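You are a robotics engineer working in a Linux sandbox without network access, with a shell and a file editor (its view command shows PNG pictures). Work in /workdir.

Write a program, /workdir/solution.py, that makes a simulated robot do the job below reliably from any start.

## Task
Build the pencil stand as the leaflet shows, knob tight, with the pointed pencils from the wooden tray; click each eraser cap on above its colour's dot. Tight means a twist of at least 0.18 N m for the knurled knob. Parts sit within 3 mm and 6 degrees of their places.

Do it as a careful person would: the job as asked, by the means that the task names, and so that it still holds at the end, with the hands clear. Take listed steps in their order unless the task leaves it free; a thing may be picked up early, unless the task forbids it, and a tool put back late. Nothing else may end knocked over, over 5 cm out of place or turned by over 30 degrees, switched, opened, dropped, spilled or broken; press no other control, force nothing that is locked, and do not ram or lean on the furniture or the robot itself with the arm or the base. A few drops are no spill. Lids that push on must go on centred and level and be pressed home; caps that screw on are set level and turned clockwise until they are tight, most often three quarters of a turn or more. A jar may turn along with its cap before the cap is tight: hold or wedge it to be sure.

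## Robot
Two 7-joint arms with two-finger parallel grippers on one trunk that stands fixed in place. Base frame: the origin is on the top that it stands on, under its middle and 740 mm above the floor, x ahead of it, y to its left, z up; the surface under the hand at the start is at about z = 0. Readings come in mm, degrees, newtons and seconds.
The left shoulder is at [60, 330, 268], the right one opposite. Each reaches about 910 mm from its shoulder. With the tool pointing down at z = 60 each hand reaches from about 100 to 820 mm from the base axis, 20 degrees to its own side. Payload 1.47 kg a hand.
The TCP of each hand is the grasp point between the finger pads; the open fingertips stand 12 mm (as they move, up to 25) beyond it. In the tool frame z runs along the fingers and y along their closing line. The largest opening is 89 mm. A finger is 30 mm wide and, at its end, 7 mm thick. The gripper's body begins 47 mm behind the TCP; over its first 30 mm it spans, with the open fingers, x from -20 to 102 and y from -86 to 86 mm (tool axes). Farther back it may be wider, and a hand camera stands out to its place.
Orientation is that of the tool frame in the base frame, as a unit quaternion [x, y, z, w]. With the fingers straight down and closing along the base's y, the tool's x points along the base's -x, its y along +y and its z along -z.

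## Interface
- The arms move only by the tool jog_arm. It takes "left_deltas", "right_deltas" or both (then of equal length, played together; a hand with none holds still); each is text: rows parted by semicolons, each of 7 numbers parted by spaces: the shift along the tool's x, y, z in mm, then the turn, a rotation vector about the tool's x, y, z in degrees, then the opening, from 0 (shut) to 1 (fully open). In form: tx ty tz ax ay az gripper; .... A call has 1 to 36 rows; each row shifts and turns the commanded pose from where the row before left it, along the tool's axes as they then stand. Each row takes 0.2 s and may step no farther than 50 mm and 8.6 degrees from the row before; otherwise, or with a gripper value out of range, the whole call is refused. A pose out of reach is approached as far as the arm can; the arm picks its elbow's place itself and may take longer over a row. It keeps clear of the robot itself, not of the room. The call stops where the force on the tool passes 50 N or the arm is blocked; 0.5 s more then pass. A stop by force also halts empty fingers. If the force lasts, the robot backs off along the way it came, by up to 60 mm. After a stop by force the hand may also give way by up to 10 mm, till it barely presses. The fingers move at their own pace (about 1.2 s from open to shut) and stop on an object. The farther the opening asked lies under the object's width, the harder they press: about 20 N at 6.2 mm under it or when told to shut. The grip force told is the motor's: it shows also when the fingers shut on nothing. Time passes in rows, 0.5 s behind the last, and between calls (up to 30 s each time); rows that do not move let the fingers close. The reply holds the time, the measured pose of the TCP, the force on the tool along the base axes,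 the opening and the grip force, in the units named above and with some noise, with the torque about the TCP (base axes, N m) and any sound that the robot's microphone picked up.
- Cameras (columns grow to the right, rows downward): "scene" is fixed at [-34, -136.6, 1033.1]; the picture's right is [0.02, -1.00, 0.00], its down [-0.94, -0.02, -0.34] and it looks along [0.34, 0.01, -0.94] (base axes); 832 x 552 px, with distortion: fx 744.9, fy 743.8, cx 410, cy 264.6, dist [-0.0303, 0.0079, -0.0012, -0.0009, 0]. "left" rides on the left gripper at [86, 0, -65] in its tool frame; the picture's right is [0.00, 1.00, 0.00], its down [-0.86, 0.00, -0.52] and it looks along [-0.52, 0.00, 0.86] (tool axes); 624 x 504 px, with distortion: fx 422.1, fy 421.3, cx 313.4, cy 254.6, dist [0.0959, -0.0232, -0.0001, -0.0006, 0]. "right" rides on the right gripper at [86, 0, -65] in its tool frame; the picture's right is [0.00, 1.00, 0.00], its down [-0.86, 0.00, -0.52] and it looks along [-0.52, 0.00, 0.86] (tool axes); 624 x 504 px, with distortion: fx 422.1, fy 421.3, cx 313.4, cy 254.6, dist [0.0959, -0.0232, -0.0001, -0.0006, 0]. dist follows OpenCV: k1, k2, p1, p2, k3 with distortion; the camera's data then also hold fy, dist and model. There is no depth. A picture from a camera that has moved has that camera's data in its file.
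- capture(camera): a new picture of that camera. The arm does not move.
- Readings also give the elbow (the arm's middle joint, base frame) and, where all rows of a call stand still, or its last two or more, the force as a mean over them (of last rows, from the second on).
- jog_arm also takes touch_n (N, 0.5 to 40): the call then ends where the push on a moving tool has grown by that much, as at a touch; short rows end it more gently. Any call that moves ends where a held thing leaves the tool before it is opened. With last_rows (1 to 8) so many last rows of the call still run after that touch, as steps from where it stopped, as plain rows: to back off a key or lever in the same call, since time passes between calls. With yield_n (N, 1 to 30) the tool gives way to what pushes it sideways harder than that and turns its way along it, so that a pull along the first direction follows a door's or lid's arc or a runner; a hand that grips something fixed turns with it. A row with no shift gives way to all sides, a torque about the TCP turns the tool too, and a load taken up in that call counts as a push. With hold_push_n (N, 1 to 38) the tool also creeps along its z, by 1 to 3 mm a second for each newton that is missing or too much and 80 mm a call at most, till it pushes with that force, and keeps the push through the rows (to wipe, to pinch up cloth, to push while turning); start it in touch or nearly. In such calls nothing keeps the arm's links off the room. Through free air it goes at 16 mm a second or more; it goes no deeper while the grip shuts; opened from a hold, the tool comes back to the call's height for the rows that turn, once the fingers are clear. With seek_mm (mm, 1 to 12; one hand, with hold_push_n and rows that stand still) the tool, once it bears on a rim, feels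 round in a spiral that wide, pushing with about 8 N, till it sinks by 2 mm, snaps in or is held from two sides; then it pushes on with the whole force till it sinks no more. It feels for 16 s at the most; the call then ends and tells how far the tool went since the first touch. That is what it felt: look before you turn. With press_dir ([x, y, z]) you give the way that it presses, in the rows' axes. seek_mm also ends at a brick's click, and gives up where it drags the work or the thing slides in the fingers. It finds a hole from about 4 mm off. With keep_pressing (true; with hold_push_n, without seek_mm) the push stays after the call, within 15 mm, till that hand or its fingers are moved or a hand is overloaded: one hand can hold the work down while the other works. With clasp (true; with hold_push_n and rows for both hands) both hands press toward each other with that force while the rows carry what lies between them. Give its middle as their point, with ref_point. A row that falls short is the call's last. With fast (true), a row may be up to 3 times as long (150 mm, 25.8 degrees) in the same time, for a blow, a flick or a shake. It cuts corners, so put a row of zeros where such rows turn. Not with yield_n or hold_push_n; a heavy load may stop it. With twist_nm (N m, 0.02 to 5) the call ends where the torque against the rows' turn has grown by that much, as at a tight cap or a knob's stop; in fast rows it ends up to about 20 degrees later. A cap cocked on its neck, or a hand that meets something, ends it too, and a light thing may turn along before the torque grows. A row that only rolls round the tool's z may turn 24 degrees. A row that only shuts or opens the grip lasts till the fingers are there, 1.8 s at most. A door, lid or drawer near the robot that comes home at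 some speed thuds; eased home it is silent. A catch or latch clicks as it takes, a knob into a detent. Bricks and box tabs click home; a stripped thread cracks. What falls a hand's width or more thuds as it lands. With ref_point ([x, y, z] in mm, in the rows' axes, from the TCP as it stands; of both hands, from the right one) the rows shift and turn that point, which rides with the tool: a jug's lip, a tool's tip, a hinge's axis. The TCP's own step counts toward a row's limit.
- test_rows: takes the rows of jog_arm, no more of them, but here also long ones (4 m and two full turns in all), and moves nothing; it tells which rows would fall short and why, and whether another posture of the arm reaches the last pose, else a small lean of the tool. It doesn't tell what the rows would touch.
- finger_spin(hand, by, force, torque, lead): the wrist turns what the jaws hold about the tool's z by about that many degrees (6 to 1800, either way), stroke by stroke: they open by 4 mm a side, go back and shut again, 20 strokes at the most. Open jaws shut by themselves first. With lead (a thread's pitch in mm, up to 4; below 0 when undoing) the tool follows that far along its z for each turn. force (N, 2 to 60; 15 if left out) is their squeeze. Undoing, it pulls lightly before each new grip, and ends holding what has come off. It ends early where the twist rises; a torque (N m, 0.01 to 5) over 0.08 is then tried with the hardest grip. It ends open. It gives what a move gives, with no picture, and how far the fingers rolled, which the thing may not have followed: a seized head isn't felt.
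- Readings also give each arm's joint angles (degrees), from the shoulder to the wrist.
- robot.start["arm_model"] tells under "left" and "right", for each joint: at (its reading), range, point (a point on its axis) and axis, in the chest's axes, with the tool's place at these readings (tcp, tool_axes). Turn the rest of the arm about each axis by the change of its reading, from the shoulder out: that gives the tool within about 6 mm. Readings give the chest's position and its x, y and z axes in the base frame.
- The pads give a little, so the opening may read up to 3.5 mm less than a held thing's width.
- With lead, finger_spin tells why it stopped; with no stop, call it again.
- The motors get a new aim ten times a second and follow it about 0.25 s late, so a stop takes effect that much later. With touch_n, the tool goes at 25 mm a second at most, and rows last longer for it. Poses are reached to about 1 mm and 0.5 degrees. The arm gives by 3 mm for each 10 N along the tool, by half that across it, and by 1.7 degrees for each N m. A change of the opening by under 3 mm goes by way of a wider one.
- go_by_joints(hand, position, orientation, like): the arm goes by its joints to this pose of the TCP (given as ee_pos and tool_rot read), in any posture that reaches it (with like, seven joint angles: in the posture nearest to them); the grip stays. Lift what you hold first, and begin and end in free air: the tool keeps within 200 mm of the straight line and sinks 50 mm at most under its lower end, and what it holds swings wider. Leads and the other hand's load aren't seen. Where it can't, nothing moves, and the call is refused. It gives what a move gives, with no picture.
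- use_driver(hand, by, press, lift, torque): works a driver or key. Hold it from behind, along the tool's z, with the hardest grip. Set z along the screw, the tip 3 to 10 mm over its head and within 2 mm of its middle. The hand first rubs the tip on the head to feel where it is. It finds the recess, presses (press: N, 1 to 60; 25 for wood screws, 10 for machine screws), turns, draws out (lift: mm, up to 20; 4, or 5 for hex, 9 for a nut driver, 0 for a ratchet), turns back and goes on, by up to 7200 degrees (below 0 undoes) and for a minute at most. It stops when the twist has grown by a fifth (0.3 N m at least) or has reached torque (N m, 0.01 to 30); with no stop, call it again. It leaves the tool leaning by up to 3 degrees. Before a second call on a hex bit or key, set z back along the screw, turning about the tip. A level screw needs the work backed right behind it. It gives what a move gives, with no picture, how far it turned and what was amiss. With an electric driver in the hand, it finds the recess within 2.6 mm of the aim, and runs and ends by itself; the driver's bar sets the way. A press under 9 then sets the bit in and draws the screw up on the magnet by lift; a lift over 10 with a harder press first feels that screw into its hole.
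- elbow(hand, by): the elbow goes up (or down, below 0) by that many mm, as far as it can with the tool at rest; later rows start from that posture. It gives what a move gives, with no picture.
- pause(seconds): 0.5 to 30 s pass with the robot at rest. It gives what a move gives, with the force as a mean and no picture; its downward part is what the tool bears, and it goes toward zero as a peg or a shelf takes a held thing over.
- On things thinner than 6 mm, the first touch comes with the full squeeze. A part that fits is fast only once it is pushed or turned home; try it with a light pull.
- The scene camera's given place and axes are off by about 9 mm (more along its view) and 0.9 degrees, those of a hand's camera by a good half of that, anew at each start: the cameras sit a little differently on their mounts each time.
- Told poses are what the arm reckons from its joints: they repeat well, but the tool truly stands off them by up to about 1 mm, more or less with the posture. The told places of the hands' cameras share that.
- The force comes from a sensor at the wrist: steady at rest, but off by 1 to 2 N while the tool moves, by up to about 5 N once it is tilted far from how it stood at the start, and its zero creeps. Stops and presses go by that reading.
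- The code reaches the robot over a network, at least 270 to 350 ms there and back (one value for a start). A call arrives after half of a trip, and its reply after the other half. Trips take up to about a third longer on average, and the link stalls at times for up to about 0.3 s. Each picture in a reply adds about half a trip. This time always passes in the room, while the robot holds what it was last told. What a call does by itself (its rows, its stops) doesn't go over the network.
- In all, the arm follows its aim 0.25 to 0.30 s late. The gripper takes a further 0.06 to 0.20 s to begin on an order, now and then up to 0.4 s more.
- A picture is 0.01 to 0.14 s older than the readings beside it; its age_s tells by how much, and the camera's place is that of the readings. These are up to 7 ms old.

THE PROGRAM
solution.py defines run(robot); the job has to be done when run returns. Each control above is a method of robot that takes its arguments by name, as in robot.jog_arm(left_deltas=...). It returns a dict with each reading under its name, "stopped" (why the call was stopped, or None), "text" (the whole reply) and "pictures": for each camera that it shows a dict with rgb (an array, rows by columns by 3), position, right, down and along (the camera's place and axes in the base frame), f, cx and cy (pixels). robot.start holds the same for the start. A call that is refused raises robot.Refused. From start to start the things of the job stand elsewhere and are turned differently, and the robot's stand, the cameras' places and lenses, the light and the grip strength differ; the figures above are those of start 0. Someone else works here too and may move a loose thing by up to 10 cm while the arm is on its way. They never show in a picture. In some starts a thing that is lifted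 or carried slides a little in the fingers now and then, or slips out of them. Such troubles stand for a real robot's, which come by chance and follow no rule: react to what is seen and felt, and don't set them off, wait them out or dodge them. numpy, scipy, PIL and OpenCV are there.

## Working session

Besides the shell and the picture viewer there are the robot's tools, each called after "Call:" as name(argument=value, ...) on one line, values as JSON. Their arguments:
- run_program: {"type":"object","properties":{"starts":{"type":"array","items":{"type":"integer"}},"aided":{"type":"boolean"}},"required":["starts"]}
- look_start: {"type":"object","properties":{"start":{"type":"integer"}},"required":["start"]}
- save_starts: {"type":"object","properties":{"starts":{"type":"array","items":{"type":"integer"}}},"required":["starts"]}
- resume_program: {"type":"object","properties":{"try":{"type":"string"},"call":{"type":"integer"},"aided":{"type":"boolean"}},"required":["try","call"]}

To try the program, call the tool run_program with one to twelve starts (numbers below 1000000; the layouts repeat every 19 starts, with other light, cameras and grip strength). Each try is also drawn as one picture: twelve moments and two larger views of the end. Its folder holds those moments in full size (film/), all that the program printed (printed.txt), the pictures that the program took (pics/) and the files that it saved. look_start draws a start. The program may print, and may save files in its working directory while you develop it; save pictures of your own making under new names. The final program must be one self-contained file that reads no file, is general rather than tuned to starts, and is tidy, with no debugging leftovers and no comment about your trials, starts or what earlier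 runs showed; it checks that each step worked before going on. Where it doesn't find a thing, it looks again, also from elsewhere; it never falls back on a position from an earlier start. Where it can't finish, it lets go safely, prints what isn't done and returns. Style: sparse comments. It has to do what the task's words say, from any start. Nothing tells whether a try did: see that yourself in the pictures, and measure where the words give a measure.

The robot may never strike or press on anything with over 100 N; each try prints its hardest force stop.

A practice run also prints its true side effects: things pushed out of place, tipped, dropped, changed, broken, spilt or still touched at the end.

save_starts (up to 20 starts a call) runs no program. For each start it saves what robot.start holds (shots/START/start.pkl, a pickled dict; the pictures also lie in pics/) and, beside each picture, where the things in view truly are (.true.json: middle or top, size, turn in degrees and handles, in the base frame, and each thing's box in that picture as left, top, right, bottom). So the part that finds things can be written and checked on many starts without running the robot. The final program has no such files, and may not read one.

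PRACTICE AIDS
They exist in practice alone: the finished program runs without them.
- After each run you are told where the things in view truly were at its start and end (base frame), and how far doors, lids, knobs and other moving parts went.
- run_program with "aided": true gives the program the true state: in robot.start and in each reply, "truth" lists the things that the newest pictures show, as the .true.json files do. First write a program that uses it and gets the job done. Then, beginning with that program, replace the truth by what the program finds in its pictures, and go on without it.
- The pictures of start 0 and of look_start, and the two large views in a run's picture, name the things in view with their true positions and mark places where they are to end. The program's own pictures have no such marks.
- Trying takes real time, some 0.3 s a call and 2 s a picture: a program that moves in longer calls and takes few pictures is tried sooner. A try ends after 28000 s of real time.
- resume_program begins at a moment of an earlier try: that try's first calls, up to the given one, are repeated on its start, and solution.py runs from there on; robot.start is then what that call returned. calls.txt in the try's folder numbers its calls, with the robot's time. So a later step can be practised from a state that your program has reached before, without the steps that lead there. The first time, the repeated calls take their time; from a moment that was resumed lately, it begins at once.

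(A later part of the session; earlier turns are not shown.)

```bash
cd /workdir && cat src/j_job.py
```

```text
# ---------------------------------------------------------------- the job

PECKS = np.vstack([np.zeros(3), ring(1.3, 0, count=6)[[0, 3, 1, 4, 2, 5]], ring(2.4, 0, count=9, first=20)])
GUIDE_TOP, PENCIL_FOOT, CAP_DEPTH = 80.0, 17.5, 11.6
TIGHT = 0.27


class Builder(Picker):
    """The leaflet's steps."""

    def __init__(self, robot):
        super().__init__(robot)
        self.guide = None

    def mount(self, kind, seat, insert):
        """Takes the part to its seat and inserts it, till a picture shows it there."""
        for failures in range(6):
            plan = None
            try:
                plan = self.take(kind, seat)
                hand = plan.hand
                with suppress(Blocked):
                    for _ in range(1 if kind is PENCIL else 2):
                        hand.go((plan.goal * hand.held.inverse()).raised(seat.rise))
                        view, hand.snapped = hand.look(), False
                        if not self.steady(view) or insert(plan, view):
                            break
                        hand.slide((plan.goal * hand.held.inverse()).raised(seat.rise))
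                if hand.holding:
                    if failures:
                        hand.setbacks.append(plan.goal * hand.held.inverse())
                    self.put_down(hand)
                    continue
            except Dropped:
                hand = next(hand for hand in self.hands if hand.holding)
                hand.holding = None
                note("DROPPED", hand.now.p, hand.part().p)
                hand.set_fingers(hand.grip_gap + 8)
                hand.slide(hand.aim.raised(30))
            last = kind.middle(hand.part())
            if plan and np.linalg.norm((last - plan.goal.p)[:2]) < 30 and self.confirm(hand, kind, plan.goal):
                return
            self.lose(kind, last)
            self.traces[kind] = last
        raise Trouble(f"the {kind.name} doesn't go on")

    def lower(self, hand, goal, entry, home, force):
        """Lowers the held part till it snaps in or touches less than home above its goal; off a rim it tries beside."""
        tool = goal * hand.held.inverse()
        hand.slide(tool.raised(entry + 4))
        tool.p += at_height(goal.p - hand.part().p, 0)
        height = entry + 1
        for attempt, offset in enumerate(PECKS):
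            aside = Pose(tool.p + offset, tool.axes)
            hand.slide(aside.raised(height + 3))
            untouched = hand.slide(aside.raised(-5), step=3 if height > 20 else 2, touch_n=force)
            height = hand.part().p[2] - goal.p[2]
            if home < height < entry - 20:
                hand.press(8, 6.0)
                height = hand.part().p[2] - goal.p[2]
            note("lowered", offset, hand.part().p - goal.p, untouched, hand.snapped)
            if hand.snapped or height < home + min(0.4 * attempt, 1.2):
                return hand.snapped or not untouched
            hand.slide(hand.aim.raised(3))
        return False

    def feed(self, hand, goal):
        """Feeds the held pencil through the guide disc and tells whether it ends at the depth of its socket.

        It may hang askew, so the hole is also felt for on both sides; circling with the point in the hole centres it.
        """
        def sink(aside):
            untouched = hand.slide(Pose(tool.p + aside - 8 * UP, tool.axes), step=3, touch_n=2.5)
            note("sunk", aside, hand.part().p - goal.p, untouched)
            return np.nan if untouched else hand.part().p[2] - goal.p[2]

        tool, entry = goal * hand.held.inverse(), GUIDE_TOP - PENCIL_FOOT
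        hand.slide(tool.raised(entry + 8))
        tool.p += at_height(goal.p - hand.part().p, 0)
        across = tool.axes[:, 1]
        for sway in np.outer((0, 6, -6, 12, -12), np.cross(UP, across)):
            hand.slide(Pose(tool.p + sway, tool.axes).raised(entry + 8))
            height = sink(sway)
            if not height > entry - 4:
                break
            hand.slide(hand.aim.raised(8))
        for aside in np.outer((0, 0, 1.6, -1.6, 0, 0.8, -0.8), across):
            if not 9 < height < entry - 12:
                break
            hand.slide(Pose(tool.p + aside, tool.axes).raised(height + 1.8))
            hand.circle(5)
            height = sink(aside)
        return -2.8 < height <= 9

    def find_top(self, view, foot):
        """The middle of the eraser's top, if the picture shows that of a pencil standing at foot."""
        for score, pose in search([view], ERASER, [Pose(foot + UP * (PENCIL.height - 6))], 8):
            pose, support = fit([view], ERASER, pose, (1.5, 1.5, 0, 0, 0, 0), reaches=(3, 2))
            hue, saturation, _ = (np.median(view.at(layer, ERASER.cover(view, pose, 0.7))) for layer in view.hsv())
            note("top", score, support, pose.p - foot, hue, saturation); truth("", PENCIL, Pose((pose.p + foot) / 2 - 92 * UP))
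            if score > 0.3 and support > 0.55 and 10 < hue < 25 and 0.25 < saturation < 0.85:
                return pose.raised(6).p
        return None

    def shows_seated(self, view, kind, goal):
        if kind is PENCIL:
            return self.find_top(view, goal.p) is not None
        play, sway = (2.5, 5) if kind in CAPS else (0.7, 0)
        for _, near in search([view], kind.shape, [goal], sway):
            pose, support = fit([view], kind.shape, near, (play, play, 2, 0, 0, 3 if kind.period else 0), reaches=(6, 3, 2))
            colour = colouring([view], kind, pose)
            note("check", kind.name, pose.p - goal.p, wrap(pose.yaw - goal.yaw), "support", support, "colour", colour); truth("placed", kind, goal)
            return support > 0.35 and colour > 0.25 and abs(pose.p[2] - goal.p[2]) < 3
        return False

    def confirm(self, hand, kind, goal):
        """Whether the part is seen in its place, from where the hand is or else from two other sides."""
        views = [hand.look()]
        while not self.shows_seated(views[-1], kind, goal):
            if len(views) == 3:
                return False
            views.append(self.look_at(hand, goal(UP * kind.height), 190, 45, unlike=[view.tool for view in views]))
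        return True

    def stack(self, kind, z):
        def insert(plan, _):
            if not self.lower(plan.hand, plan.goal, STUD_TOP - z, 7, 5):
                return False
            self.release(plan.hand, STUD_TOP + 15 - z)
            return True

        self.mount(kind, Seat(self, z * UP, np.arange(0, 360, kind.period or 15), STUD_TOP - z, ["post"]), insert)
        if kind.radius > 50:
            self.room.put("discs", self.base.p, 57, z + 14)
        self.room.put("post", self.base.p, 16, STUD_TOP)

    def screw_knob(self):
        def insert(plan, _):
            hand = plan.hand
            if not self.lower(hand, plan.goal, 10, 9.2, 5):
                return False
            hand.holding = None
            for _ in range(5):
                hand.read(self.robot.finger_spin(hand=hand.side, by=1440, force=15, torque=TIGHT, lead=1.25))
                hand.aim, hand.opening = hand.now, hand.gap
                tight = "twist" in hand.stopped
                if tight:
                    break
                # The fingers must stay above the collar, or they drag the guide disc round with it.
                hand.slide(Pose(at_height(hand.aim.p, plan.goal.p[2] + 7.5 + fingertip(KNOB.width)), hand.aim.axes))
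            hand.slide(hand.aim.raised(45))
            if not tight:
                raise Trouble("the knob doesn't get tight")
            return True

        self.mount(KNOB, Seat(self, 114 * UP, np.arange(0, 360, 15), 10, ["post"], square=True), insert)
        self.room.put("post", self.base.p, 16, 130)
        self.room.put("pin", self.base.p, 4, 139)

    def measure_guide(self):
        """The stand may have turned along with the knob, so what follows goes by the guide disc's holes."""
        hand, views = self.right, []
        for _ in range(2):
            views.append(self.look_at(hand, self.base.p + GUIDE_TOP * UP, 250, 25, unlike=[view.tool for view in views]))
        turns = [self.base_for(hand) * Pose.upright(68 * UP, yaw) for yaw in range(-28, 30, 2)]
        for _, near in search(views, GUIDE.shape, turns, 8)[:1]:
            pose, support = fit(views, GUIDE.shape, near, (1.5, 1.5, 0.7, 0, 0, 3), reaches=(6, 3, 2))
            self.guide = self.base_for(hand).inverse() * pose
            note("guide", self.guide.p, self.guide.yaw, support); truth("", GUIDE, pose)
            if support > 0.3:
                return
        raise Trouble("the guide disc's holes aren't seen")

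    def socket(self, colour):
        """Where the point of the pencil at that colour's dot belongs, in the frame of the stand's base."""
        return at_height(self.guide(HOLE_CIRCLE * towards(self.bearings[colour])), PENCIL_FOOT)

    def push_sign(self):
        def insert(plan, _):
            if not self.lower(plan.hand, plan.goal, 9, 4, 6):
                return False
            plan.hand.press(8)
            self.release(plan.hand, 50)
            return True

        self.mount(SIGN, Seat(self, at_height(self.guide.p, 130), self.guide.yaw + vec(0, 180), 9, ["post", "pin"]), insert)
        self.room.put_box("pin", self.base * self.guide.raised(17), vec(19, 3, 85))

    def stand_pencil(self):
        def insert(plan, _):
            if not self.feed(plan.hand, plan.goal):
                return False
            self.release(plan.hand, 35)
            return True

        empty = [colour for colour in COLOURS if f"{colour} pencil" not in self.room.cylinders]
        colour = max(empty, key=lambda colour: np.linalg.norm(self.base(self.socket(colour)) - self.right.chain.shoulder))
        self.mount(PENCIL, Seat(self, self.socket(colour), np.arange(0, 360, 15), GUIDE_TOP - PENCIL_FOOT), insert)
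        self.room.put(f"{colour} pencil", self.base(self.socket(colour)), 8, PENCIL_FOOT + PENCIL.height + 2)

    def check_pencil(self, colour):
        """Stands a pencil at the dot again if none is seen there and a loose one is found."""
        hand = min(self.hands, key=lambda hand: hand.parked)
        foot = self.base_for(hand)(self.socket(colour))
        try:
            if self.confirm(hand, PENCIL, Pose(foot)):
                return
            self.lose(PENCIL, foot)
            self.traces[PENCIL] = foot
            self.locate(PENCIL)
        except Trouble:
            return
        self.room.drop(f"{colour} pencil")
        self.stand_pencil()

    def click_cap(self, kind):
        def insert(plan, view):
            hand = plan.hand
            foot, hover, posture = self.base_for(hand)(self.socket(kind.tone)), hand.aim, hand.q
            top, tools = foot + PENCIL.height * UP, [view.tool]
            # A nearly level look doesn't tell how far off the eraser is.
            seen = self.find_top(view, foot) if unit(view.camera()[0] - top)[2] > 0.4 else None
            while seen is None and len(tools) < 3:
                view = self.look_at(hand, top, 150, 35, unlike=tools[1:])
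                seen, tools = self.find_top(view, foot), [*tools, view.tool]
            if len(tools) > 1:
                hand.go(hover, posture)
                if not self.steady(hand.look()):
                    return False
            plan.goal = Pose((top if seen is None else seen) - CAP_DEPTH * UP, plan.goal.axes)
            if not self.lower(hand, plan.goal, CAP_DEPTH, 4, 6):
                return False
            if not hand.snapped:
                hand.press(11)
            if not hand.snapped and hand.part().p[2] < plan.goal.p[2] - 4:
                return False
            self.release(hand, 45)
            return True

        self.check_pencil(kind.tone)
        place, spins = self.socket(kind.tone) + UP * (PENCIL.height - CAP_DEPTH), np.arange(0, 360, 15)
        self.mount(kind, Seat(self, place, spins, CAP_DEPTH, [f"{kind.tone} pencil"], 12.0 * (spins % 180 != 0)), insert)
        self.room.put(f"{kind.tone} pencil", self.base(place), 11, place[2] + kind.height + 2)

    def steps(self):
        """Each step's name, with the function and the arguments that do it."""
        stacked = (SOCKET, BASE_TOP), (SPACER, 42.0), (GUIDE, 68.0), (COLLAR, 94.0)
        return [("finding the kit", self.explore),
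                *[(kind.name, self.stack, kind, z) for kind, z in stacked],
                ("knob", self.screw_knob), ("finding the holes", self.measure_guide), ("sign", self.push_sign),
                *[(f"pencil {number}", self.stand_pencil) for number in range(1, 7)],
                *[(kind.name, self.click_cap, kind) for kind in CAPS]]

    def attempt(self, step, *arguments):
        try:
            step(*arguments)
        except (Trouble, self.robot.Refused) as trouble:
            print(f"Trouble: {trouble}.")
            self.refuted.clear()
            self.withdraw()
            return False
        return True

    def build(self):
        """Gives the names of the steps that fail twice or can't follow; the caps don't depend on each other."""
        undone, stuck = [], False
        for name, step, *arguments in self.steps():
            if stuck or not any(self.attempt(step, *arguments) for _ in range(2)):
                undone.append(name)
                stuck = stuck or step != self.click_cap
        return undone

    def withdraw(self):
        """Sets down what is still held and takes the hands away."""
        for hand in self.hands:
            with suppress(Trouble):
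                if hand.holding:
                    self.put_down(hand)
            with suppress(Trouble):
                if hand.holding:
                    hand.slide(hand.aim.raised(-hand.now.p[2]), step=4, touch_n=3)
                    self.release(hand, HOVER)
            hand.holding = None
        for hand in self.hands:
            with suppress(Trouble):
                self.park(hand)


def run(robot):
    job = Builder(robot)
    undone = job.build()
    job.withdraw()
    print(f"Not done: {', '.join(undone)}." if undone else "The pencil stand is built.")
```

```bash
cd /workdir && cat src/g_cell.py
```

```text
# ---------------------------------------------------------------- the work cell

class Cell:
    """Both hands, the room and what the cameras have shown of it."""

    def __init__(self, robot):
        self.robot, self.room = robot, Room()
        self.left, self.right = Hand(robot, "left", self.room), Hand(robot, "right", self.room)
        self.left.other, self.right.other = self.right, self.left
        self.hands = [self.left, self.right]
        self.room.put("mast", (5, 0), 75, 140)
        self.room.put("pole", (-30, 0), 45, 1100)
        self.room.put_box("scene camera", Pose(robot.start["pictures"]["scene"]["position"]), vec(20, 20, 20))
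        self.room.put_box("unseen", Pose((400, 0, 0)), vec(600, 2000, 125))
        self.room.put_box("leaflet", Pose((900, 0, 0)), vec(330, 2000, 270))
        self.room.put_box("right leaflet", Pose((800, -920, 0)), vec(350, 500, 270))
        for hand in self.hands:
            self.room.put(hand.side, hand.chain.shoulder, 62, 330)
            hand.parking = self.parking_for(hand)
        self.spots = grid(np.arange(0, 771, 35), np.arange(-805, 850, 35), 13).T
        self.seen = np.zeros(len(self.spots))
        self.views, self.visited = [], set()
        self.base = self.bearings = self.board = self.tray = self.notch = None
        self.places, self.traces, self.stale, self.refuted, self.taken = {}, {}, {}, [], []

    def parking_for(self, hand):
        """A posture with the arm swung outward as far as the room allows."""
        best = -np.inf, None
        for azimuth, radius in grid((100, 80, 60, 40), (400, 480, 330)).T:
            outward = np.sign(hand.chain.shoulder[1]) * np.linspace(30, azimuth, 20)
            q, _ = hand.chain.solve(Pose(at_height(hand.chain.shoulder, 400) + radius * towards(outward), tool_axes(outward)))
            clear = self.room.distance(np.concatenate(hand.chain.bodies(q, FULL_GAP), 1), [hand.side, "leaflet"]).min()
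            best = max(best, (min(clear, 40) + azimuth / 3, q[-1]), key=lambda entry: entry[0])
        return best[1]

    def use(self, hand):
        """Gets the other hand out of the way, unless it holds a part."""
        if not hand.other.holding:
            self.park(hand.other)
        return hand

    def nearest(self, p):
        return min(self.hands, key=lambda hand: abs(np.linalg.norm((hand.chain.shoulder - p)[:2]) - 250))

    def base_for(self, hand):
        return hand.base or self.base

    def park(self, hand):
        if not hand.parked:
            hand.go(hand.chain.pose(hand.parking)[0], hand.parking)
            hand.parked = True

    def covered(self, tools, spots, margin=0):
        """Which spots each of the tool poses would show, with the line of sight that far from tall things."""
        eyes = tools.p + tools.axes @ CAMERA_PLACE
        local = (spots - eyes[:, None]) @ (tools.axes @ CAMERA_AXES)
        across, down = np.abs(local[..., 0] / local[..., 2]), local[..., 1] / local[..., 2]
        shown = (local[..., 2] > 0) & (np.abs(down) < 0.52) & (across < np.where(down < 0.17, 0.65, 0.3))
        shown &= np.linalg.norm(local, axis=2) < 600
        screens = [(Pose((x, y, 0)), vec(radius + 8, radius + 8, top + 15))
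                   for name, (x, y, radius, top) in self.room.cylinders.items() if name in ("left", "right", "mast", "discs")]
        for pose, half in screens + [self.room.boxes["leaflet"]] * (self.base is not None):
            shown &= ~crosses_box(pose.inverse()(eyes)[:, None], pose.inverse()(spots), np.zeros(3), half + margin)
        return shown

    def survey(self, wanted, times=1, most=8, least=1, until=None):
        """Takes pictures from above till the wanted spots have been seen so many times."""
        azimuth, radius, turn, lean = grid(np.arange(-90, 120, 18), (300, 400, 480), (0, -90, 90, -150, 150), (10, 31, 48))
        options = {}
        for hand in self.hands:
            outward = azimuth * np.sign(hand.chain.shoulder[1])
            tools = Pose(at_height(hand.chain.shoulder, 345) + radius[:, None] * towards(outward), tool_axes(outward + turn, lean))
            q, ease, clear = hand.postures(tools, gap=FULL_GAP)
            options[hand] = tools, q, self.covered(tools, self.spots) & ((ease > 5) & (clear > 22))[:, None]
        for _ in range(most):
            need = wanted * (self.seen < times)
            gains = {hand: (shown @ need.astype(float)) * (1 - np.abs(q - hand.q).max(1) / 900) * (0.6 if hand.parked else 1)
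                     for hand, (_, q, shown) in options.items()}
            for hand, k in self.visited:
                gains[hand][k] = 0
            hand = max(self.hands, key=lambda hand: gains[hand].max())
            k = gains[hand].argmax()
            if gains[hand][k] < least:
                break
            tool, q, shown = (value[k] for value in options[hand])
            self.visited.add((hand, k))
            try:
                self.use(hand).go(tool, q)
            except Blocked:
                continue
            hand.set_fingers(FULL_GAP)
            self.views.append(hand.look())
            self.seen += shown
            if until and until(self.views[-1]):
                return True
        return False

    def viewpoint(self, hand, target, distance, pitch, heading=None, unlike=(), period=360):
        """A reachable, clear pose from which the hand's camera sees the target, near to the wishes."""
        headings, pitches, distances = grid(np.arange(0, 360, 15), pitch + vec(0, -14, 14), distance * vec(1, 1.3))
        tools = viewpoints(target, distances, headings, pitches)
        q, ease, clear = hand.postures(tools, load=hand.load())
        cost = np.abs(q - hand.q).max(1) / 6 if heading is None else np.abs(wrap(headings - heading)) / 2
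        cost += np.abs(pitches - pitch) + 100 * (distances / distance - 1) - np.minimum(ease, 15) - np.minimum(clear, 25)
        for tool in unlike:
            cost += np.maximum(70 - np.abs(wrap(headings - bearing(tool.axes[:, 1]) - 90, period)), 0)
        cost += hand.dislike(tools) * 2
        cost += sum(75 * ~self.covered(tools, target[None], margin)[:, 0] for margin in (0, 4, 14))
        cost[(ease < 0) | (clear < 8)] = np.inf
        k = cost.argmin()
        if not np.isfinite(cost[k]):
            raise Blocked(f"the {hand.side} camera can't be aimed at {np.round(target)}")
        return tools[k], q[k]

    def look_at(self, hand, target, distance, pitch, **wishes):
        for _ in range(3):
            with suppress(Blocked):
                self.use(hand).go(*self.viewpoint(hand, target, distance, pitch, **wishes))
                return hand.look()
        raise Blocked(f"the {hand.side} camera doesn't get to see {np.round(target)}")

    def find_stand(self):
        def shows_base(view):
            self.base, self.bearings = find_base(view) or (None, None)
            return self.base

        middle = (np.abs(self.spots[:, 0] - 300) < 160) & (np.abs(self.spots[:, 1]) < 450)
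        searches = (middle, 1), (middle, 2), (np.ones(len(middle), bool), 3)
        if not any(self.survey(wanted, times, until=shows_base) for wanted, times in searches):
            raise Trouble("the base wasn't found")

    def spots_near(self, p, radius):
        return np.linalg.norm((self.spots - p)[:, :2], axis=1) < radius

    def kit_spots(self, beyond=0):
        """Where to look first for the parts, or in a margin beyond that."""
        aside = self.spots[:, 1] - self.base.p[1]
        behind = (self.spots[:, 0] > self.base.p[0] + 290) & (np.abs(aside + 30) < 170)
        tray = (aside < -230) & (np.abs(self.spots[:, 0] - 300) > 190 + beyond)
        near = self.spots[:, 0] < self.base.p[0] + min(400 + beyond, 460)
        return (aside > -440 - beyond) & (aside < 480 + beyond) & near & ~behind & ~tray

    def put_leaflet(self, name, foot, margin):
        slope = foot * Pose((0, 0, 0), turned(vec(0, -LEAFLET_SLOPE, 0)))
        half = vec(LEAFLET_HEIGHT / 2, LEAFLET_WIDTH / 2, 90)
        self.room.put_box(name, slope * Pose(half * (1, 0, -1)), half + margin)

    def fence(self):
        """Keeps the arms out of the workplaces on both sides of the stand and off the wall behind it."""
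        self.room.put_box("left bench", Pose(self.base.p + vec(130, 960, 0)), vec(300, 400, 130))
        self.room.put_box("right bench", Pose(self.base.p + vec(70, -1090, 0)), vec(360, 400, 190))
        self.put_leaflet("left leaflet", Pose(self.base.p + vec(200, 780, 0)), 30)
        self.put_leaflet("right leaflet", Pose(self.base.p + vec(45, -950, 0)), 30)
        self.room.put_box("wall", Pose((self.base.p[0] + 668, 0, 0)), vec(200, 2000, 2000))

    def furnish(self):
        """Puts the leaflet and the stand into the room."""
        leaflet = find_leaflet(self.views, self.base)
        if leaflet:
            self.put_leaflet("leaflet", leaflet, 4 if self.left.base or self.right.base else 12)
            self.room.put_box("unseen", Pose((400, 0, 0)), vec(600, 2000, 42))
        self.room.put("base", self.base.p, 77, BASE_TOP)
        self.room.put("post", self.base.p, 12, STUD_TOP)

    def calibrate(self, hand):
        """Finds how the hand's camera sits on its mount, from the base's dots seen from all round."""
        outward, views, dots = bearing(self.base.p - hand.chain.shoulder), [], []
        for turn, pitch, distance in ((-140, 31, 235), (-70, 3, 250), (0, 50, 240), (70, 24, 300), (140, 38, 235)):
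            with suppress(Blocked):
                views.append(self.look_at(hand, self.base.p + 15 * UP, distance, pitch, heading=outward + turn))
        for view in views:
            for colour, angle in self.bearings.items():
                place = self.base(DOT_CIRCLE * towards(angle) + BASE_TOP * UP)
                dots += [(view, angle, view.project(p)) for p in view.blobs(view.mask(colour), BASE_TOP, 110, 300)
                         if np.linalg.norm(p - place) < 35]
        self.views += views
        if len(dots) < 12:
            return

        def placed(x):
            hand.mount = x[:7].copy()
            return self.base.nudged(vec(x[7], x[8], -self.base.p[2], 0, 0, x[9]))

        def residuals(x):
            base = placed(x)
            misses = [view.project(base(DOT_CIRCLE * towards(angle) + BASE_TOP * UP)) - pixel for view, angle, pixel in dots]
            return np.r_[np.concatenate(misses), x[:7] / MOUNT_SPREAD]

        rough = placed(least_squares(residuals, np.zeros(10), loss="soft_l1").x)
        base, support = fit(views, DOTS, rough, (10, 10, 0, 0, 0, 3), mount=True)
        note("calibrated", hand.side, hand.mount, base.p, base.yaw, support)
        if support > 0.4:
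            self.base = hand.base = base

    def explore(self):
        self.find_stand()
        self.fence()
        for least in (12, 8):
            self.survey(self.kit_spots(), most=4, least=least)
            self.furnish()
        for hand in sorted(self.hands, key=lambda hand: hand.parked):
            self.calibrate(hand)
        self.furnish()
        self.spot_board(self.views)
        self.find_tray()
        for kind in PARTS:
            with suppress(Trouble):
                self.traces[kind] = self.locate(kind).p

    def spot_board(self, views):
        self.board = find_board(views) or self.board
        if self.board:
            self.room.put_box("board", self.board.raised(5), BOARD_HALF)
            for k in range(6):
                self.room.put(f"peg {k}", self.board(vec(38 * (k - 2.5), 0, 0)), 2.8, 18)

    def spot_tray(self, view):
        """Finds the tray by the row of pencils in it."""
        pencils = [pose for pose, _ in find_pencils(view)] if view.mask("yellow").sum() > 1500 else []
        rows = [[other for other in pencils if other.axes[:, 2] @ pose.axes[:, 2] > 0.99] for pose in pencils]
        row = max(rows, key=len, default=[])
        if len(row) < 3:
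            return False
        middle = np.median([PENCIL.middle(pose) for pose in row], 0)
        middle = Pose.upright(at_height(middle, 0), bearing(np.median([pose.axes[:, 2] for pose in row], 0)))
        near = [view for view in self.views if view.shows(middle(block(60, 60, 0, 35))).all()][-3:] or [view]
        score, pose = search(near, TRAY, [middle * Pose((0, y, 0)) for y in np.arange(-96, 97, 16)], 8)[0]
        note("tray", len(row), len(near), score, pose.p, pose.yaw)
        if score > 0.3:
            self.tray = fit(near, TRAY, pose, (3, 3, 0, 0, 0, 2))[0]
            self.room.put_box("tray", self.tray.raised(TRAY_TOP / 2), TRAY_HALF)
            self.room.put_box("pencils", self.tray.raised(TRAY_TOP), vec(97, 117, 4))
        return score > 0.3

    def find_tray(self):
        beside = self.spots_near(self.base.p + vec(-30, -260, 0), 190)
        if not (any(self.spot_tray(view) for view in self.views[::-1]) or self.survey(beside, np.inf, 5, until=self.spot_tray)
                or self.survey(self.kit_spots(120), 3, 16, until=self.spot_tray)):
            raise Trouble("the tray wasn't found")
        with suppress(Blocked):
            self.views.append(self.look_at(self.nearest(self.tray.p), self.tray.p + TRAY_TOP * UP, 370, 14))
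            self.spot_tray(self.views[-1])

    def levels(self, p, margin=15):
        """The heights on which a small part within the margin of p may rest."""
        levels = [0.0]
        if self.board and (np.abs(self.board.inverse()(p)) < BOARD_HALF + margin)[:2].all():
            levels.append(10.0)
        if np.linalg.norm((p - self.base.p)[:2]) < 75 + margin:
            levels.append(BASE_TOP)
        return levels

    def put(self, kind, pose):
        self.places[kind] = pose
        if kind.radius > 50:
            self.room.put(kind.name, pose.p, kind.radius, pose.p[2] + 14)
            self.room.put(kind.name + " hub", pose.p, 17, pose.p[2] + kind.height)
        elif kind is SIGN or pose.tilt > 20:
            self.room.put_box(kind.name, pose * Pose(UP * kind.height / 2), np.ptp(kind.shape.vertices, axis=0) / 2)
        else:
            self.room.put(kind.name, pose.p, kind.radius, pose.p[2] + kind.height)

    def remove(self, kind):
        self.places.pop(kind, None)
        self.room.drop(kind.name)
        self.room.drop(kind.name + " hub")

    def resting(self, views, kind, p, radius, fallen):
        """The best match on any level near p; one that would float or be sunk in something counts less."""
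        best = 0.0, None
        for z in self.levels(p) if kind.radius < 50 else [0.0]:
            score, pose = match(views, kind, at_height(p, z), radius, fallen)
            if pose and kind.radius < 50 and z != self.levels(kind.middle(pose), 0)[-1]:
                score *= 0.8
            best = (score, pose) if score > best[0] else best
        return best

    def recognise(self, views, kind, p, radius, fallen, doubt=0.0):
        """As resting, but none where the other brass part fits better by more than the doubt."""
        score, pose = self.resting(views, kind, p, radius, fallen)
        rival = {SPACER: KNOB, KNOB: SPACER}.get(kind)
        if rival and score > 0.3:
            lead = max(self.resting(views, rival, p, radius, way)[0] for way in {False, fallen}) - score
            if lead > 0:
                return (score - 0.2, pose) if lead < doubt else (0.0, None)
        return score, pose

    def doubts(self, kind, p):
        """The pictures after which the part was given up at p."""
        return [view for part, place, view in self.refuted if part is kind and np.linalg.norm((p - place)[:2]) < 20]

    def may_lie(self, kind, p):
        """Whether a patch of the part's colour at p may be the part."""
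        if kind in CAPS and np.linalg.norm((p - self.base(DOT_CIRCLE * towards(self.bearings[kind.tone])))[:2]) < 12:
            return False
        free = ["unseen", "base", "discs", "board", "left bench", "right bench", *[f"peg {k}" for k in range(6)]]
        free += [part.name + end for part in PARTS for end in ("", " hub")]
        return p[0] > -40 and abs(p[1] - self.base.p[1]) < 620 and self.room.distance(np.r_[p, 0][None], free) > -4

    def spot(self, kind, least, newest=None):
        """Looks for the part in the pictures that still hold for it."""
        views, spots = self.views[self.stale.get(kind, 0):], []
        if kind is PENCIL:
            return self.spot_pencil([newest] if newest else views[::-1])
        for p in [p for view in ([newest] if newest else views) for p in patches(view)[kind]]:
            if all(np.linalg.norm(p - known) > 9 for known in spots) and self.may_lie(kind, p):
                spots.append(p)
        best = 0.0, None
        for fallen in (False, True):
            for p in spots if best[0] < 0.65 else ():
                doubts = self.doubts(kind, p)
                near = best_views([view for view in views if view not in doubts], kind, p)
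                score, pose = self.recognise(near, kind, p, 10, fallen, 0.12)
                score *= (0.9 if len(near) < 2 else 1) * (0.7 if p[1] - self.base.p[1] > 470 else 1) * 0.77 ** len(doubts)
                score *= 1.35 if np.linalg.norm((p - self.traces.get(kind, np.inf))[:2]) < 125 else 1
                best = (score, pose) if score > best[0] else best
        note("spot", kind.name, len(spots), best[0], best[1] and (kind.middle(best[1]), best[1].tilt))
        if best[0] > least:
            self.put(kind, best[1])
        return best[0] > least

    def pointed_pencils(self, view):
        """Those that lie in the tray or on the table."""
        def over_tray(pose):
            return (np.abs(self.tray.inverse()(PENCIL.middle(pose))) < TRAY_HALF)[:2].all()

        return [pose for z in (TRAY_TOP, PENCIL.radius) for pose, pointed in find_pencils(view, z)
                if pointed and over_tray(pose) == (z == TRAY_TOP)]

    def spot_pencil(self, views):
        for view in views:
            for pose in self.pointed_pencils(view) if view.mask("yellow").sum() > 600 else ():
                if all(np.linalg.norm(PENCIL.middle(pose) - p) > 12 or self.views.index(view) >= when for p, when in self.taken):
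                    self.put(PENCIL, pose)
                    return True
        return False

    def lose(self, kind, p):
        """Forgets where the part was, and all pictures of it so far."""
        self.remove(kind)
        self.stale[kind] = len(self.views)
        self.refuted.append((kind, p, self.views[-1]))
        self.seen[:] = 0
        self.visited.clear()

    def locate(self, kind):
        """The part's pose; if that isn't known it is looked for, first near its last place."""
        if kind not in self.places:
            self.spot(kind, 0.45)
        likely = [p for p in (self.tray.p if kind is PENCIL else None, self.traces.get(kind)) if p is not None]
        searches = [(self.spots_near(p, 170), np.inf, 3, 0.55) for p in likely]
        searches += [(self.kit_spots(), 1, 8, 0.55), (self.kit_spots(120), 2, 12, 0.45), (self.kit_spots(250), 4, 16, 0.42)]
        for wanted, times, most, least in searches:
            if kind not in self.places:
                self.survey(wanted, times, most, until=lambda view: self.spot(kind, least, view)) or self.spot(kind, least - 0.1)
        if kind not in self.places:
            raise Trouble(f"the {kind.name} wasn't found within reach")
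        return self.places[kind]
```

```bash
cd /workdir && cat src/c_hand.py src/e_parts.py
```

```text
# ---------------------------------------------------------------- moving

class Hand:
    """One arm with its gripper and camera. aim is the commanded pose, now the measured one."""

    def __init__(self, robot, side, room):
        self.robot, self.side, self.room = robot, side, room
        self.chain = Chain(robot.start, side)
        self.other = self.parking = self.base = None
        self.holding = self.held = self.grip_gap = self.lay = None
        self.parked = self.snapped = False
        self.opening = FULL_GAP
        self.mount, self.setbacks, self.trail, self.random = np.zeros(7), [], [], np.random.default_rng(0)
        self.read(robot.start)
        self.aim = self.now

    def read(self, reply):
        self.now = Pose(reply[self.side + "_ee_pos"], Rotation.from_quat(reply[self.side + "_tool_rot"]).as_matrix())
        self.q = np.array(reply[self.side + "_joint angles"], float)
        self.gap = reply[self.side + "_finger_gap"]
        self.stopped = reply.get("stopped") or ""
        self.snapped |= "snap" in reply.get("text", "")
        if self.holding and (self.gap < self.grip_gap - min(4, self.grip_gap / 2) or "left the tool" in self.stopped):
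            self.aim = self.now
            raise Dropped(f"the {self.holding.name} slipped out")
        return reply

    def load(self):
        if self.holding is None:
            return None
        spheres = self.holding.spheres()
        return np.c_[self.held(spheres[:, :3]), spheres[:, 3]]

    def clearance(self, q, other_q, skip=(), gap=None, load=None, floor=None):
        """The least distance to the room, and to the robot beyond a margin."""
        links, tool = self.chain.bodies(q, self.gap if gap is None else gap, load)
        other = np.concatenate([*self.other.chain.bodies(other_q, FULL_GAP), self.other.chain.column()], 1)
        other = other[:, other[0, :, 3] > 15]
        return np.minimum.reduce([
            self.room.distance(tool, [*skip, self.side], floor),
            self.room.distance(links[:, 2:], [self.side]) - 10,
            sphere_gap(tool, links[:, :5]) - 4,
            sphere_gap(np.concatenate([tool, links[:, 7:]], 1), self.chain.column()) - 4,
            sphere_gap(np.concatenate([tool, links], 1), other) - 58])

    def postures(self, poses, **options):
        """Postures for the poses, with their ease and their clearance; the other arm gives way if it is empty."""
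        q, reached = self.chain.solve(poses)
        ease, clear = np.where(reached, self.chain.ease(q), -99), np.full(len(q), -99.0)
        if (ease > -5).any():
            clear[ease > -5] = self.clearance(q[ease > -5], self.other.q if self.other.holding else self.other.parking, **options)
        return q, ease, clear

    def dislike(self, poses):
        """A cost for each pose that is near to those at which the hand has failed."""
        cost = np.zeros(poses.axes.shape[:-2])
        for setback in self.setbacks:
            alike = (poses.axes * setback.axes).sum((-1, -2)) > 2.75
            cost += (np.linalg.norm(poses.p - setback.p, axis=-1) < 75) * (12 + 60 * alike)
        return cost

    def detours(self, ends):
        """Postures above the two ends, those passed lately, and others scattered between them."""
        poses = self.chain.pose(np.repeat(ends, 60, 0))
        rises = self.random.uniform(15, 280, (120, 1))
        shifts = rises * (UP + self.random.normal(0, 0.4, (120, 3)) * (np.arange(120) % 3 > 0)[:, None])
        above, reached = self.chain.solve(Pose(poses.p + shifts, poses.axes), np.repeat(ends, 60, 0))
        known = np.vstack([above[reached], self.parking, *self.trail[-16:]])
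        mixed = np.vstack([ends, known])[self.random.integers(len(known) + 2, size=(2, 240))]
        share, scatter = self.random.random((2, 240, 1))
        between = mixed[0] * share + mixed[1] * (1 - share) + scatter * self.random.normal(0, (25, 25, 0, 25, 20, 30, 40), (240, 7))
        q = np.vstack([known, between])
        return q[self.chain.ease(q) > -5]

    def route(self, goal, berth):
        """Postures to pass on a way to the goal that keeps that far from things, except near its ends."""
        def margins(q):
            away = np.linalg.norm(self.chain.pose(q).p[:, None] - places, axis=2) + np.abs(q[:, None] - ends).max(2)
            return self.clearance(q, self.other.q, load=load) - np.minimum((away / 4 + spare).min(1) - 3, berth)

        @lru_cache(None)
        def passable(a, b):
            way = np.linspace(nodes[a], nodes[b], 3 + int(np.abs(nodes[b] - nodes[a]).max() / 2))
            return margins(way[1::5]).min() >= 0 and margins(way).min() >= 0

        nodes = ends = np.array([self.q, goal])
        load = self.load()
        places, spare = self.chain.pose(ends).p, self.clearance(ends, self.other.q, load=load)
        if passable(0, 1):
            return [goal]
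        nodes = self.detours(ends)
        nodes = np.vstack([ends, nodes[margins(nodes) > 0]])
        lengths = np.linalg.norm((nodes[:, None] - nodes) * vec(1.5, 1.5, 1, 1, 0.7, 0.7, 0.4), axis=2) + 20
        doubt = np.zeros(len(nodes))
        for failures in range(250):
            # As ways fail, short hops are preferred more and more.
            costs = lengths ** (1 + min(failures / 40, 1.5)) * (1 + doubt)
            before, way = dijkstra(costs, indices=1, return_predecessors=True)[1], [0]
            while way[-1] > 1 or len(way) == 1:
                way.append(before[way[-1]])
            if way[-1] < 0:
                break
            blocked = next(([a, b] for a, b in zip(way, way[1:]) if not passable(a, b)), None)
            if not blocked:
                for middle in way[1:-1]:
                    k = way.index(middle)
                    if passable(way[k - 1], way[k + 1]):
                        way.remove(middle)
                return list(nodes[way[1:]])
            lengths[blocked, blocked[::-1]] = np.inf
            doubt[blocked] += 0.1
        return None

    def go(self, pose, q=None):
        """Moves by the joints on a clear way; if it is stopped, it tries a wider one."""
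        if q is None:
            (q,), (ease,), _ = self.postures(pose)
            if ease < -4:
                raise Blocked(f"the {self.side} arm can't reach {np.round(pose.p)}")
        self.parked = False
        for berths in ((18, 10, 4, -4), (55, 35)):
            stops = next(filter(None, (self.route(q, berth) for berth in berths)), None)
            if stops and all(self.swing(stop, pose if stop is stops[-1] else None) for stop in stops):
                return
        self.setbacks.append(pose)
        raise Blocked(f"the {self.side} arm finds no way to {np.round(pose.p)}")

    def swing(self, q, pose=None):
        """A long move strays from the even way, so it goes in stages, the shorter the nearer it comes to things."""
        clear = self.clearance(np.linspace(self.q, q, 20), self.other.q, load=self.load()).min()
        longest = np.minimum((60, 80, 80, 80, 80, 80, 360), 55 + 1.5 * max(clear, 0))
        count = int((np.abs(q - self.q) / longest).max()) + 1
        *stages, last = np.linspace(self.q, q, count + 1)[1:]
        return all(self.reach(like) for like in stages) and self.reach(last, pose)

    def reach(self, like, pose=None):
        pose = pose or self.chain.pose(like)[0]
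        try:
            self.read(self.robot.go_by_joints(hand=self.side, position=pose.p.tolist(), like=like.tolist(),
                                              orientation=Rotation.from_matrix(pose.axes).as_quat().tolist()))
            arrived = not self.stopped and np.linalg.norm(self.now.p - pose.p) < 8
        except self.robot.Refused:
            way = self.chain.pose(np.linspace(self.q, like, 2 + int(np.abs(like - self.q).max() / 15)))
            arrived = all(self.slide(stop) for stop in [*way[1:-1], pose])
        self.aim = pose if arrived else self.now
        self.trail.append(self.q)
        return arrived

    def jog(self, rows, **options):
        text = "; ".join(" ".join(f"{v:.4f}" for v in [*row, self.opening / FULL_GAP]) for row in rows)
        return self.read(self.robot.jog_arm(**{self.side + "_deltas": text}, **options))

    def slide(self, pose, step=25.0, **options):
        """Moves straight; tells whether it got there without a stop."""
        shift, turn = pose.p - self.aim.p, rotvec_of(self.aim.axes.T @ pose.axes)
        count = int(np.ceil(max(np.linalg.norm(shift) / step, np.linalg.norm(turn) / 8, 1)))
        for first in range(0, count, 36):
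            rows = []
            for _ in range(min(36, count - first)):
                rows.append([*(self.aim.axes.T @ shift / count), *(turn / count)])
                self.aim = Pose(self.aim.p + shift / count, self.aim.axes @ turned(turn / count))
            if self.jog(rows, **options)["stopped"] or np.linalg.norm(self.now.p - self.aim.p) > 8:
                self.aim = self.now
                return False
        return True

    def circle(self, radius):
        """Swings out by the radius and spirals back in."""
        spiral = np.r_[0, radius / 2, np.linspace(radius, 0.5, 34), 0][:, None] * towards(np.arange(37) * 40)
        shifts = np.diff(spiral, axis=0) @ self.aim.axes
        if self.jog(np.c_[shifts, 0 * shifts])["stopped"]:
            self.aim = self.now

    def press(self, force, seconds=1.2):
        """Pushes straight down with that force."""
        self.jog([np.zeros(6)] * round(seconds * 5), hold_push_n=force, press_dir=(-self.aim.axes[2]).tolist())
        self.aim = self.now

    def part(self):
        return self.now * self.held

    def set_fingers(self, opening):
        if abs(opening - self.opening) > 0.5:
            self.opening = float(np.clip(opening, 0, FULL_GAP))
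            self.jog([np.zeros(6)] * 2)

    def look(self):
        self.read(self.robot.pause(seconds=0.5))
        return View(self.robot.capture(camera=self.side)["pictures"][self.side], self)


def viewpoints(target, distance, heading, pitch):
    """Tool poses from which the camera looks at the target, pitched that far from straight down."""
    axes = tool_axes(heading, CAMERA_PITCH - np.asarray(pitch, float))
    return Pose(target - (axes @ CAMERA_AXES[:, 2]) * np.asarray(distance, float)[..., None] - axes @ CAMERA_PLACE, axes)


# ---------------------------------------------------------------- the kit

BASE_TOP, STUD_TOP, DOT_CIRCLE, HOLE_CIRCLE = 14.1, 124.0, 65.7, 44.2
SIXTHS = np.arange(6) * 60.0
DOTS = Shape(lines=[ring(7.65, BASE_TOP, DOT_CIRCLE * towards(a)) for a in SIXTHS])


def hexagon(across, z):
    return ring(across / np.sqrt(3), z, count=6, first=30)


def disc(plate, top, hole):
    holes = [ring(hole, plate, HOLE_CIRCLE * towards(a)) for a in SIXTHS]
    return Shape([lathe((56.2, 0), (56.2, plate)), lathe((17, plate), (17, top))], [*holes, hexagon(21.1, top)])


def tube(top):
    return Shape([lathe((15.3, 0), (15.3, top))], [ring(12.8, top)])


class Kind:
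    """A kind of part, whose frame stands under its middle.

    It looks the same after a turn by period (0 if round), is gripped where it is width wide, between the heights
    of band, and can lie tilted and rolled as falls lists.
    """

    def __init__(self, name, shape, tone, period, width, band, falls=(), leans=(0, -20, 20)):
        self.name, self.shape, self.tone = name, shape, tone
        self.period, self.width, self.band, self.falls, self.leans = period, width, band, falls, leans
        self.radius, self.height = np.hypot(*shape.vertices[:, :2].T).max(), shape.vertices[:, 2].max()

    def middle(self, pose):
        return pose(UP * self.height / 2)

    def lies_alike(self, one, other):
        """Whether the poses are on one level and point the same way; a tube has no way round."""
        along = one.axes[:, 2] @ other.axes[:, 2]
        return abs(self.middle(one) - self.middle(other))[2] < 6 and (abs(along) if self in (SPACER, COLLAR) else along) > 0.96

    def spheres(self):
        if self.radius > 50:
            return np.c_[ring(45, 7, count=16), np.full(16, 11)]
        count = int(np.ceil(self.height / 2 / self.radius))
        return np.array([(0, 0, (k + 0.5) * self.height / count, 1.25 * self.radius) for k in range(count)])

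    def rest(self, axes):
        """The pose in which it touches the table with its middle over the origin."""
        return Pose(at_height(-axes[:, 2] * self.height / 2, -(self.shape.vertices @ axes[2]).min()), axes)

    def rests(self, fallen):
        step = 15 if self.radius < 17 else 5
        if not fallen:
            return [Pose.upright(np.zeros(3), yaw) for yaw in range(0, self.period or 1, step)]
        return [self.rest(turned(UP * way) @ turned(vec(0, tilt, 0)) @ turned(UP * roll))
                for tilt, roll in self.falls for way in range(0, 360, step)]


KNOB_SHAPE = Shape([lathe((15.6, 0), (15.6, 15.8)), lathe((3, 16), (3, 25))], [ring(2.6, 25), ring(14.8, 16)])
SIGN_SHAPE = Shape([lathe((9, 0), (9, 12.5)), block(18.8, 2.2, 13.3, 38.8)], [block(18.8, 2.2, 38.8, 38.8)[:4]])
CAP_SHAPE = Shape([np.vstack([lathe((6, 0), (6.3, 13.7)), ring(1, 0) * vec(6.4, 1.2, 0) + 26 * UP])], [ring(4.3, 0)])
CAP_FALLS = [(90, roll) for roll in (0, 55, 90, 125)] + [(109, roll) for roll in (75, 90, 105)]
SOCKET = Kind("socket disc", disc(13.7, 28, 8), "walnut", 60, 34, (16, 28), leans=(-35,))
SPACER = Kind("brass spacer", tube(26), "brass", 0, 30.6, (15, 26), [(90, 0)], (0, -25))
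GUIDE = Kind("guide disc", disc(11.8, 26, 4.75), "beech", 60, 34, (14, 26))
COLLAR = Kind("top collar", tube(20), "black", 0, 30.6, (4, 20), [(90, 0)])
KNOB = Kind("knob", KNOB_SHAPE, "brass", 0, 31.5, (3, 16), [(90, 0), (144.5, 0)])
SIGN = Kind("sign", SIGN_SHAPE, "white", 180, 4.4, (17, 39), [(104.5, 90)])
CAPS = [Kind(f"{colour} cap", CAP_SHAPE, colour, 180, 12.5, (2.5, 14), CAP_FALLS) for colour in COLOURS]
PENCIL = Kind("pencil", Shape([lathe((0.3, 0), (3.85, 23), (3.85, 168), (3.4, 190))]), "yellow", 0, 7.4, (174, 190))
ERASER = Shape([lathe((3.1, 0), (3.1, 6))], [ring(3, 6)])
PARTS = [SOCKET, SPACER, GUIDE, COLLAR, KNOB, SIGN, *CAPS]
TRAY_TOP, TRAY_HALF, BOARD_HALF = 35.0, vec(75, 139.5, 17.5), vec(112, 18, 5)
TRAY = Shape([block(*TRAY_HALF[:2], 0, 35)], [block(*TRAY_HALF[:2] - 5, 35, 35)[:4]])
BOARD = Shape([block(*BOARD_HALF[:2], 0, 10)])


@lru_cache(None)
def patches(view):
    """For each kind, where its colour fills a patch of about its size."""
    (places, pixels), found = view.level(13.0, 2.0), {}
    for kind in PARTS:
        fill, radius = view.from_above(kind.tone, pixels), 10 if kind is SIGN else kind.radius
        sides = [int(side / 4) * 2 + 1 for side in (1.5 * radius, 2 * radius + 18, 2 * radius + 38)]
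        inner, near, far = [cv2.boxFilter(fill, -1, (side, side), normalize=False) for side in sides]
        contrast = cv2.GaussianBlur(inner / sides[0] ** 2 - (far - near) / (sides[2] ** 2 - sides[1] ** 2), (0, 0), radius / 6)
        peaks = (contrast > 0.25) & (contrast == cv2.dilate(contrast, np.ones((sides[1],) * 2)))
        found[kind] = places[peaks].astype(float)
    return found


def colouring(views, kind, pose):
    """How well the kind's colour fills its outline and ends there, from 0 to 1."""
    rates = []
    for view in views:
        inner, outer = [view.at(view.mask(kind.tone), kind.shape.cover(view, pose, inset)) for inset in (1.5, -3)]
        if len(inner) and len(outer):
            rates.append(min(inner.mean() / 0.5, 1) * (1 - 0.7 * outer.mean()))
    return np.mean(rates) if rates else 0.0


def match(views, kind, p, radius, fallen):
    """The score and the pose of the part near p and on its level, standing or fallen."""
    poses = [Pose(p) * rest for rest in kind.rests(fallen)]
    for score, pose in search(views, kind.shape, poses, radius)[:1] if poses and views else ():
        faint = kind in (SIGN, COLLAR)
        return score * colouring(views, kind, pose) * (0.9 if fallen else 1) * (1.2 if faint else 1), pose
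    return 0.0, None


def propped(views, kind, flat):
    """The pose of a disc that rests on something, if the pictures show it so near the flat pose."""
    slopes = [turned(tilt * towards(way)) @ flat.axes for tilt in (0.1, 6, 12, 18) for way in range(0, 360, 30)]
    for _, near in search(views, kind.shape, [Pose(flat.p) * kind.rest(axes) for axes in slopes], 20)[:1]:
        pose, support = fit(views, kind.shape, near, (6, 6, 5, 5, 5, 8), reaches=(14, 10, 6, 3, 2))
        note("propped", kind.middle(pose), pose.tilt, support)
        if support > 0.65 and pose.tilt < 20 and pose.p[2] > 2.5:
            return pose
    return None


def best_views(views, kind, p):
    """The closest pictures of the place; if two show the part's colour there, it was hidden in those that don't."""
    outline = p + np.vstack([ring(min(kind.radius, 40), 0, count=6), vec(0, 0, kind.height - p[2])])
    views = [view for view in views if view.shows(outline).all()]
    agreeing = [view for view in views if (np.linalg.norm(patches(view)[kind] - p, axis=1) < 12).any()]
    return sorted(agreeing if len(agreeing) > 1 else views, key=lambda view: -view.scale(p))[:3]


def find_board(views):
    for view in views:
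        places, pixels = view.level(10.0, 2.0)
        wood = cv2.morphologyEx(np.uint8(view.from_above("beech", pixels) > 0.5), cv2.MORPH_CLOSE, np.ones((3, 3)))
        _, labels = cv2.connectedComponents(wood)
        for label in np.flatnonzero(np.bincount(labels.ravel())[1:] > 900) + 1:
            centre, sides, angle = cv2.minAreaRect(places[labels == label][:, :2].copy())
            if 140 < max(sides) < 245 and 28 < min(sides) < 52:
                pose = Pose.upright(at_height(centre, 0), angle + 90 * (sides[0] < sides[1]))
                near = [view for view in views if view.shows(pose.p)]
                for score, pose in search(near, BOARD, [pose], 240 - max(sides))[:1] if near else ():
                    if score > 0.45:
                        return fit(near, BOARD, pose, (3, 3, 0, 0, 0, 2))[0]
    return None


def find_pencils(view, z=TRAY_TOP):
    """The pencils that lie level at about height z, each as its pose and whether it is pointed."""
    places, pixels = view.level(z, 1.0)
    yellow = view.from_above("yellow", pixels)
    hue, saturation, _ = view.hsv()
    reddish = saturation * (np.abs(wrap(hue - 10)) < 21) * (saturation > 0.15)
    lines = cv2.HoughLinesP(np.uint8(yellow > 0.5), 1, np.pi / 360, 70, minLineLength=100, maxLineGap=5)
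    points, found, tried = places[yellow > 0.5].astype(float), [], []
    for a, b in [] if lines is None else places[lines[:, 0, 1::2], lines[:, 0, ::2]].astype(float):
        middle, way = (a + b) / 2, unit(b - a)
        if any(np.linalg.norm(np.cross(middle - p, along)) < 6 and np.linalg.norm(middle - p) < 90 for p, along in tried):
            continue
        for _ in range(3):
            near = points[(np.abs((points - middle) @ np.cross(UP, way)) < 6.5) & (np.abs((points - middle) @ way) < 70)]
            middle, way = near.mean(0), np.linalg.eigh(np.cov(near.T))[1][:, 2]
        tried.append((middle, way))
        steps = np.arange(-150, 150.1, 0.5)
        strip = middle + steps[:, None, None] * way + vec(-2, -1, 0, 1, 2)[:, None] * np.cross(UP, way)
        body = cv2.blur(view.at(view.mask("yellow"), view.project(strip)).mean(1), (1, 7)).ravel() > 0.3
        outside = steps[~body]
        ends = outside[outside < 0].max(initial=-999), outside[outside > 0].min(initial=999)
        if not 135 < ends[1] - ends[0] < 178 or not view.shows(middle + np.add(ends, (-21, 21))[:, None] * way).all():
            continue
        red = view.at(reddish, view.project(strip[:, 1:4])).mean(1)
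        wood = [np.interp(end + sign * np.arange(3, 11), steps, red).mean()
                - np.interp(end + sign * np.arange(16, 21), steps, red).mean() for end, sign in zip(ends, (-1, 1))]
        pointed = ends[1] - ends[0] < 156 and max(wood) > 0.1
        up = 1 if wood[0] > wood[1] else -1
        tip = middle + (np.mean(ends) - up * 95.5) * way
        found.append((Pose(tip, np.stack([UP, np.cross(up * way, UP), up * way], 1)), pointed))
    return found


def find_base(view):
    """The base's pose, its x axis through the blue dot, and each colour's bearing from that."""
    dots = [(p, colour) for colour in COLOURS for p in view.blobs(view.mask(colour), BASE_TOP, 90, 330)]
    best = None
    for a, _ in dots:
        for b, _ in dots:
            if abs(np.linalg.norm(b - a) - DOT_CIRCLE) > 6:
                continue
            middle = a + turned(UP * 60) @ (b - a)
            yaw = bearing(a - middle)
            places = middle + DOT_CIRCLE * towards(yaw + SIXTHS)
            hits = {colour: k for p, colour in dots for k in range(6) if np.linalg.norm(places[k] - p) < 8}
            if len(set(hits.values())) == len(hits) >= 5 and (best is None or len(hits) > len(best[2])):
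                best = middle, yaw, hits
    if best is None:
        return None
    middle, yaw, hits = best
    for colour in set(COLOURS) - set(hits):
        hits[colour] = (set(range(6)) - set(hits.values())).pop()
    pose = Pose.upright(at_height(middle, 0), yaw + 60 * hits["blue"])
    pose, support = fit([view], DOTS, pose, (10, 10, 10, 0, 0, 5))
    return (pose, {colour: 60.0 * (k - hits["blue"]) % 360 for colour, k in hits.items()}) if support > 0.45 else None


LEAFLET_WIDTH, LEAFLET_HEIGHT, LEAFLET_SLOPE = 421.0, 298.0, 62.0


def find_leaflet(views, base):
    """The pose of the lower edge of the leaflet, which stands behind the base."""
    rise = vec(np.cos(np.radians(LEAFLET_SLOPE)), 0, np.sin(np.radians(LEAFLET_SLOPE)))
    across, half = vec(0, 1, 0), LEAFLET_WIDTH / 2
    rim = [(y * across, rise) for y in np.linspace(10 - half, half - 10, 20)]
    rim += [(s * half * across + t * rise, -s * across) for s in (-1, 1) for t in np.linspace(15, 280, 10)]
    local = np.array([[p + 7 * inward, p - 7 * inward] for p, inward in rim])
    places, yaws = base.p + grid(np.arange(130, 330, 7), np.arange(-170, 110, 9), 0).T, np.arange(-18, 19, 2.0)
    scores = np.zeros((len(yaws), len(places)))
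    for view in views:
        for score, yaw in zip(scores, yaws) if np.linalg.norm(view.tool.p[:2] - places.mean(0)[:2]) < 450 else ():
            pixels = view.project(places[:, None, None] + local @ turned(UP * yaw).T)
            shown = ((pixels >= 0) & (pixels < view.size)).all((-1, -2))
            light = np.log(view.at(view.smooth()[..., 2], pixels) + 10)
            score += (np.clip(light[..., 0] - light[..., 1], -0.3, 0.3) * shown * (light[..., 0] > 4.3)).sum(1)
    if scores.max() <= 5:
        return None
    turn, place = np.unravel_index(scores.argmax(), scores.shape)
    face = Shape([np.array([s * half * across + t * rise for s in (-1, 1) for t in (0, LEAFLET_HEIGHT)])])
    return fit(views, face, Pose.upright(at_height(places[place], 0), yaws[turn]), (6, 6, 0, 0, 0, 2), reaches=(10, 6, 3))[0]
```

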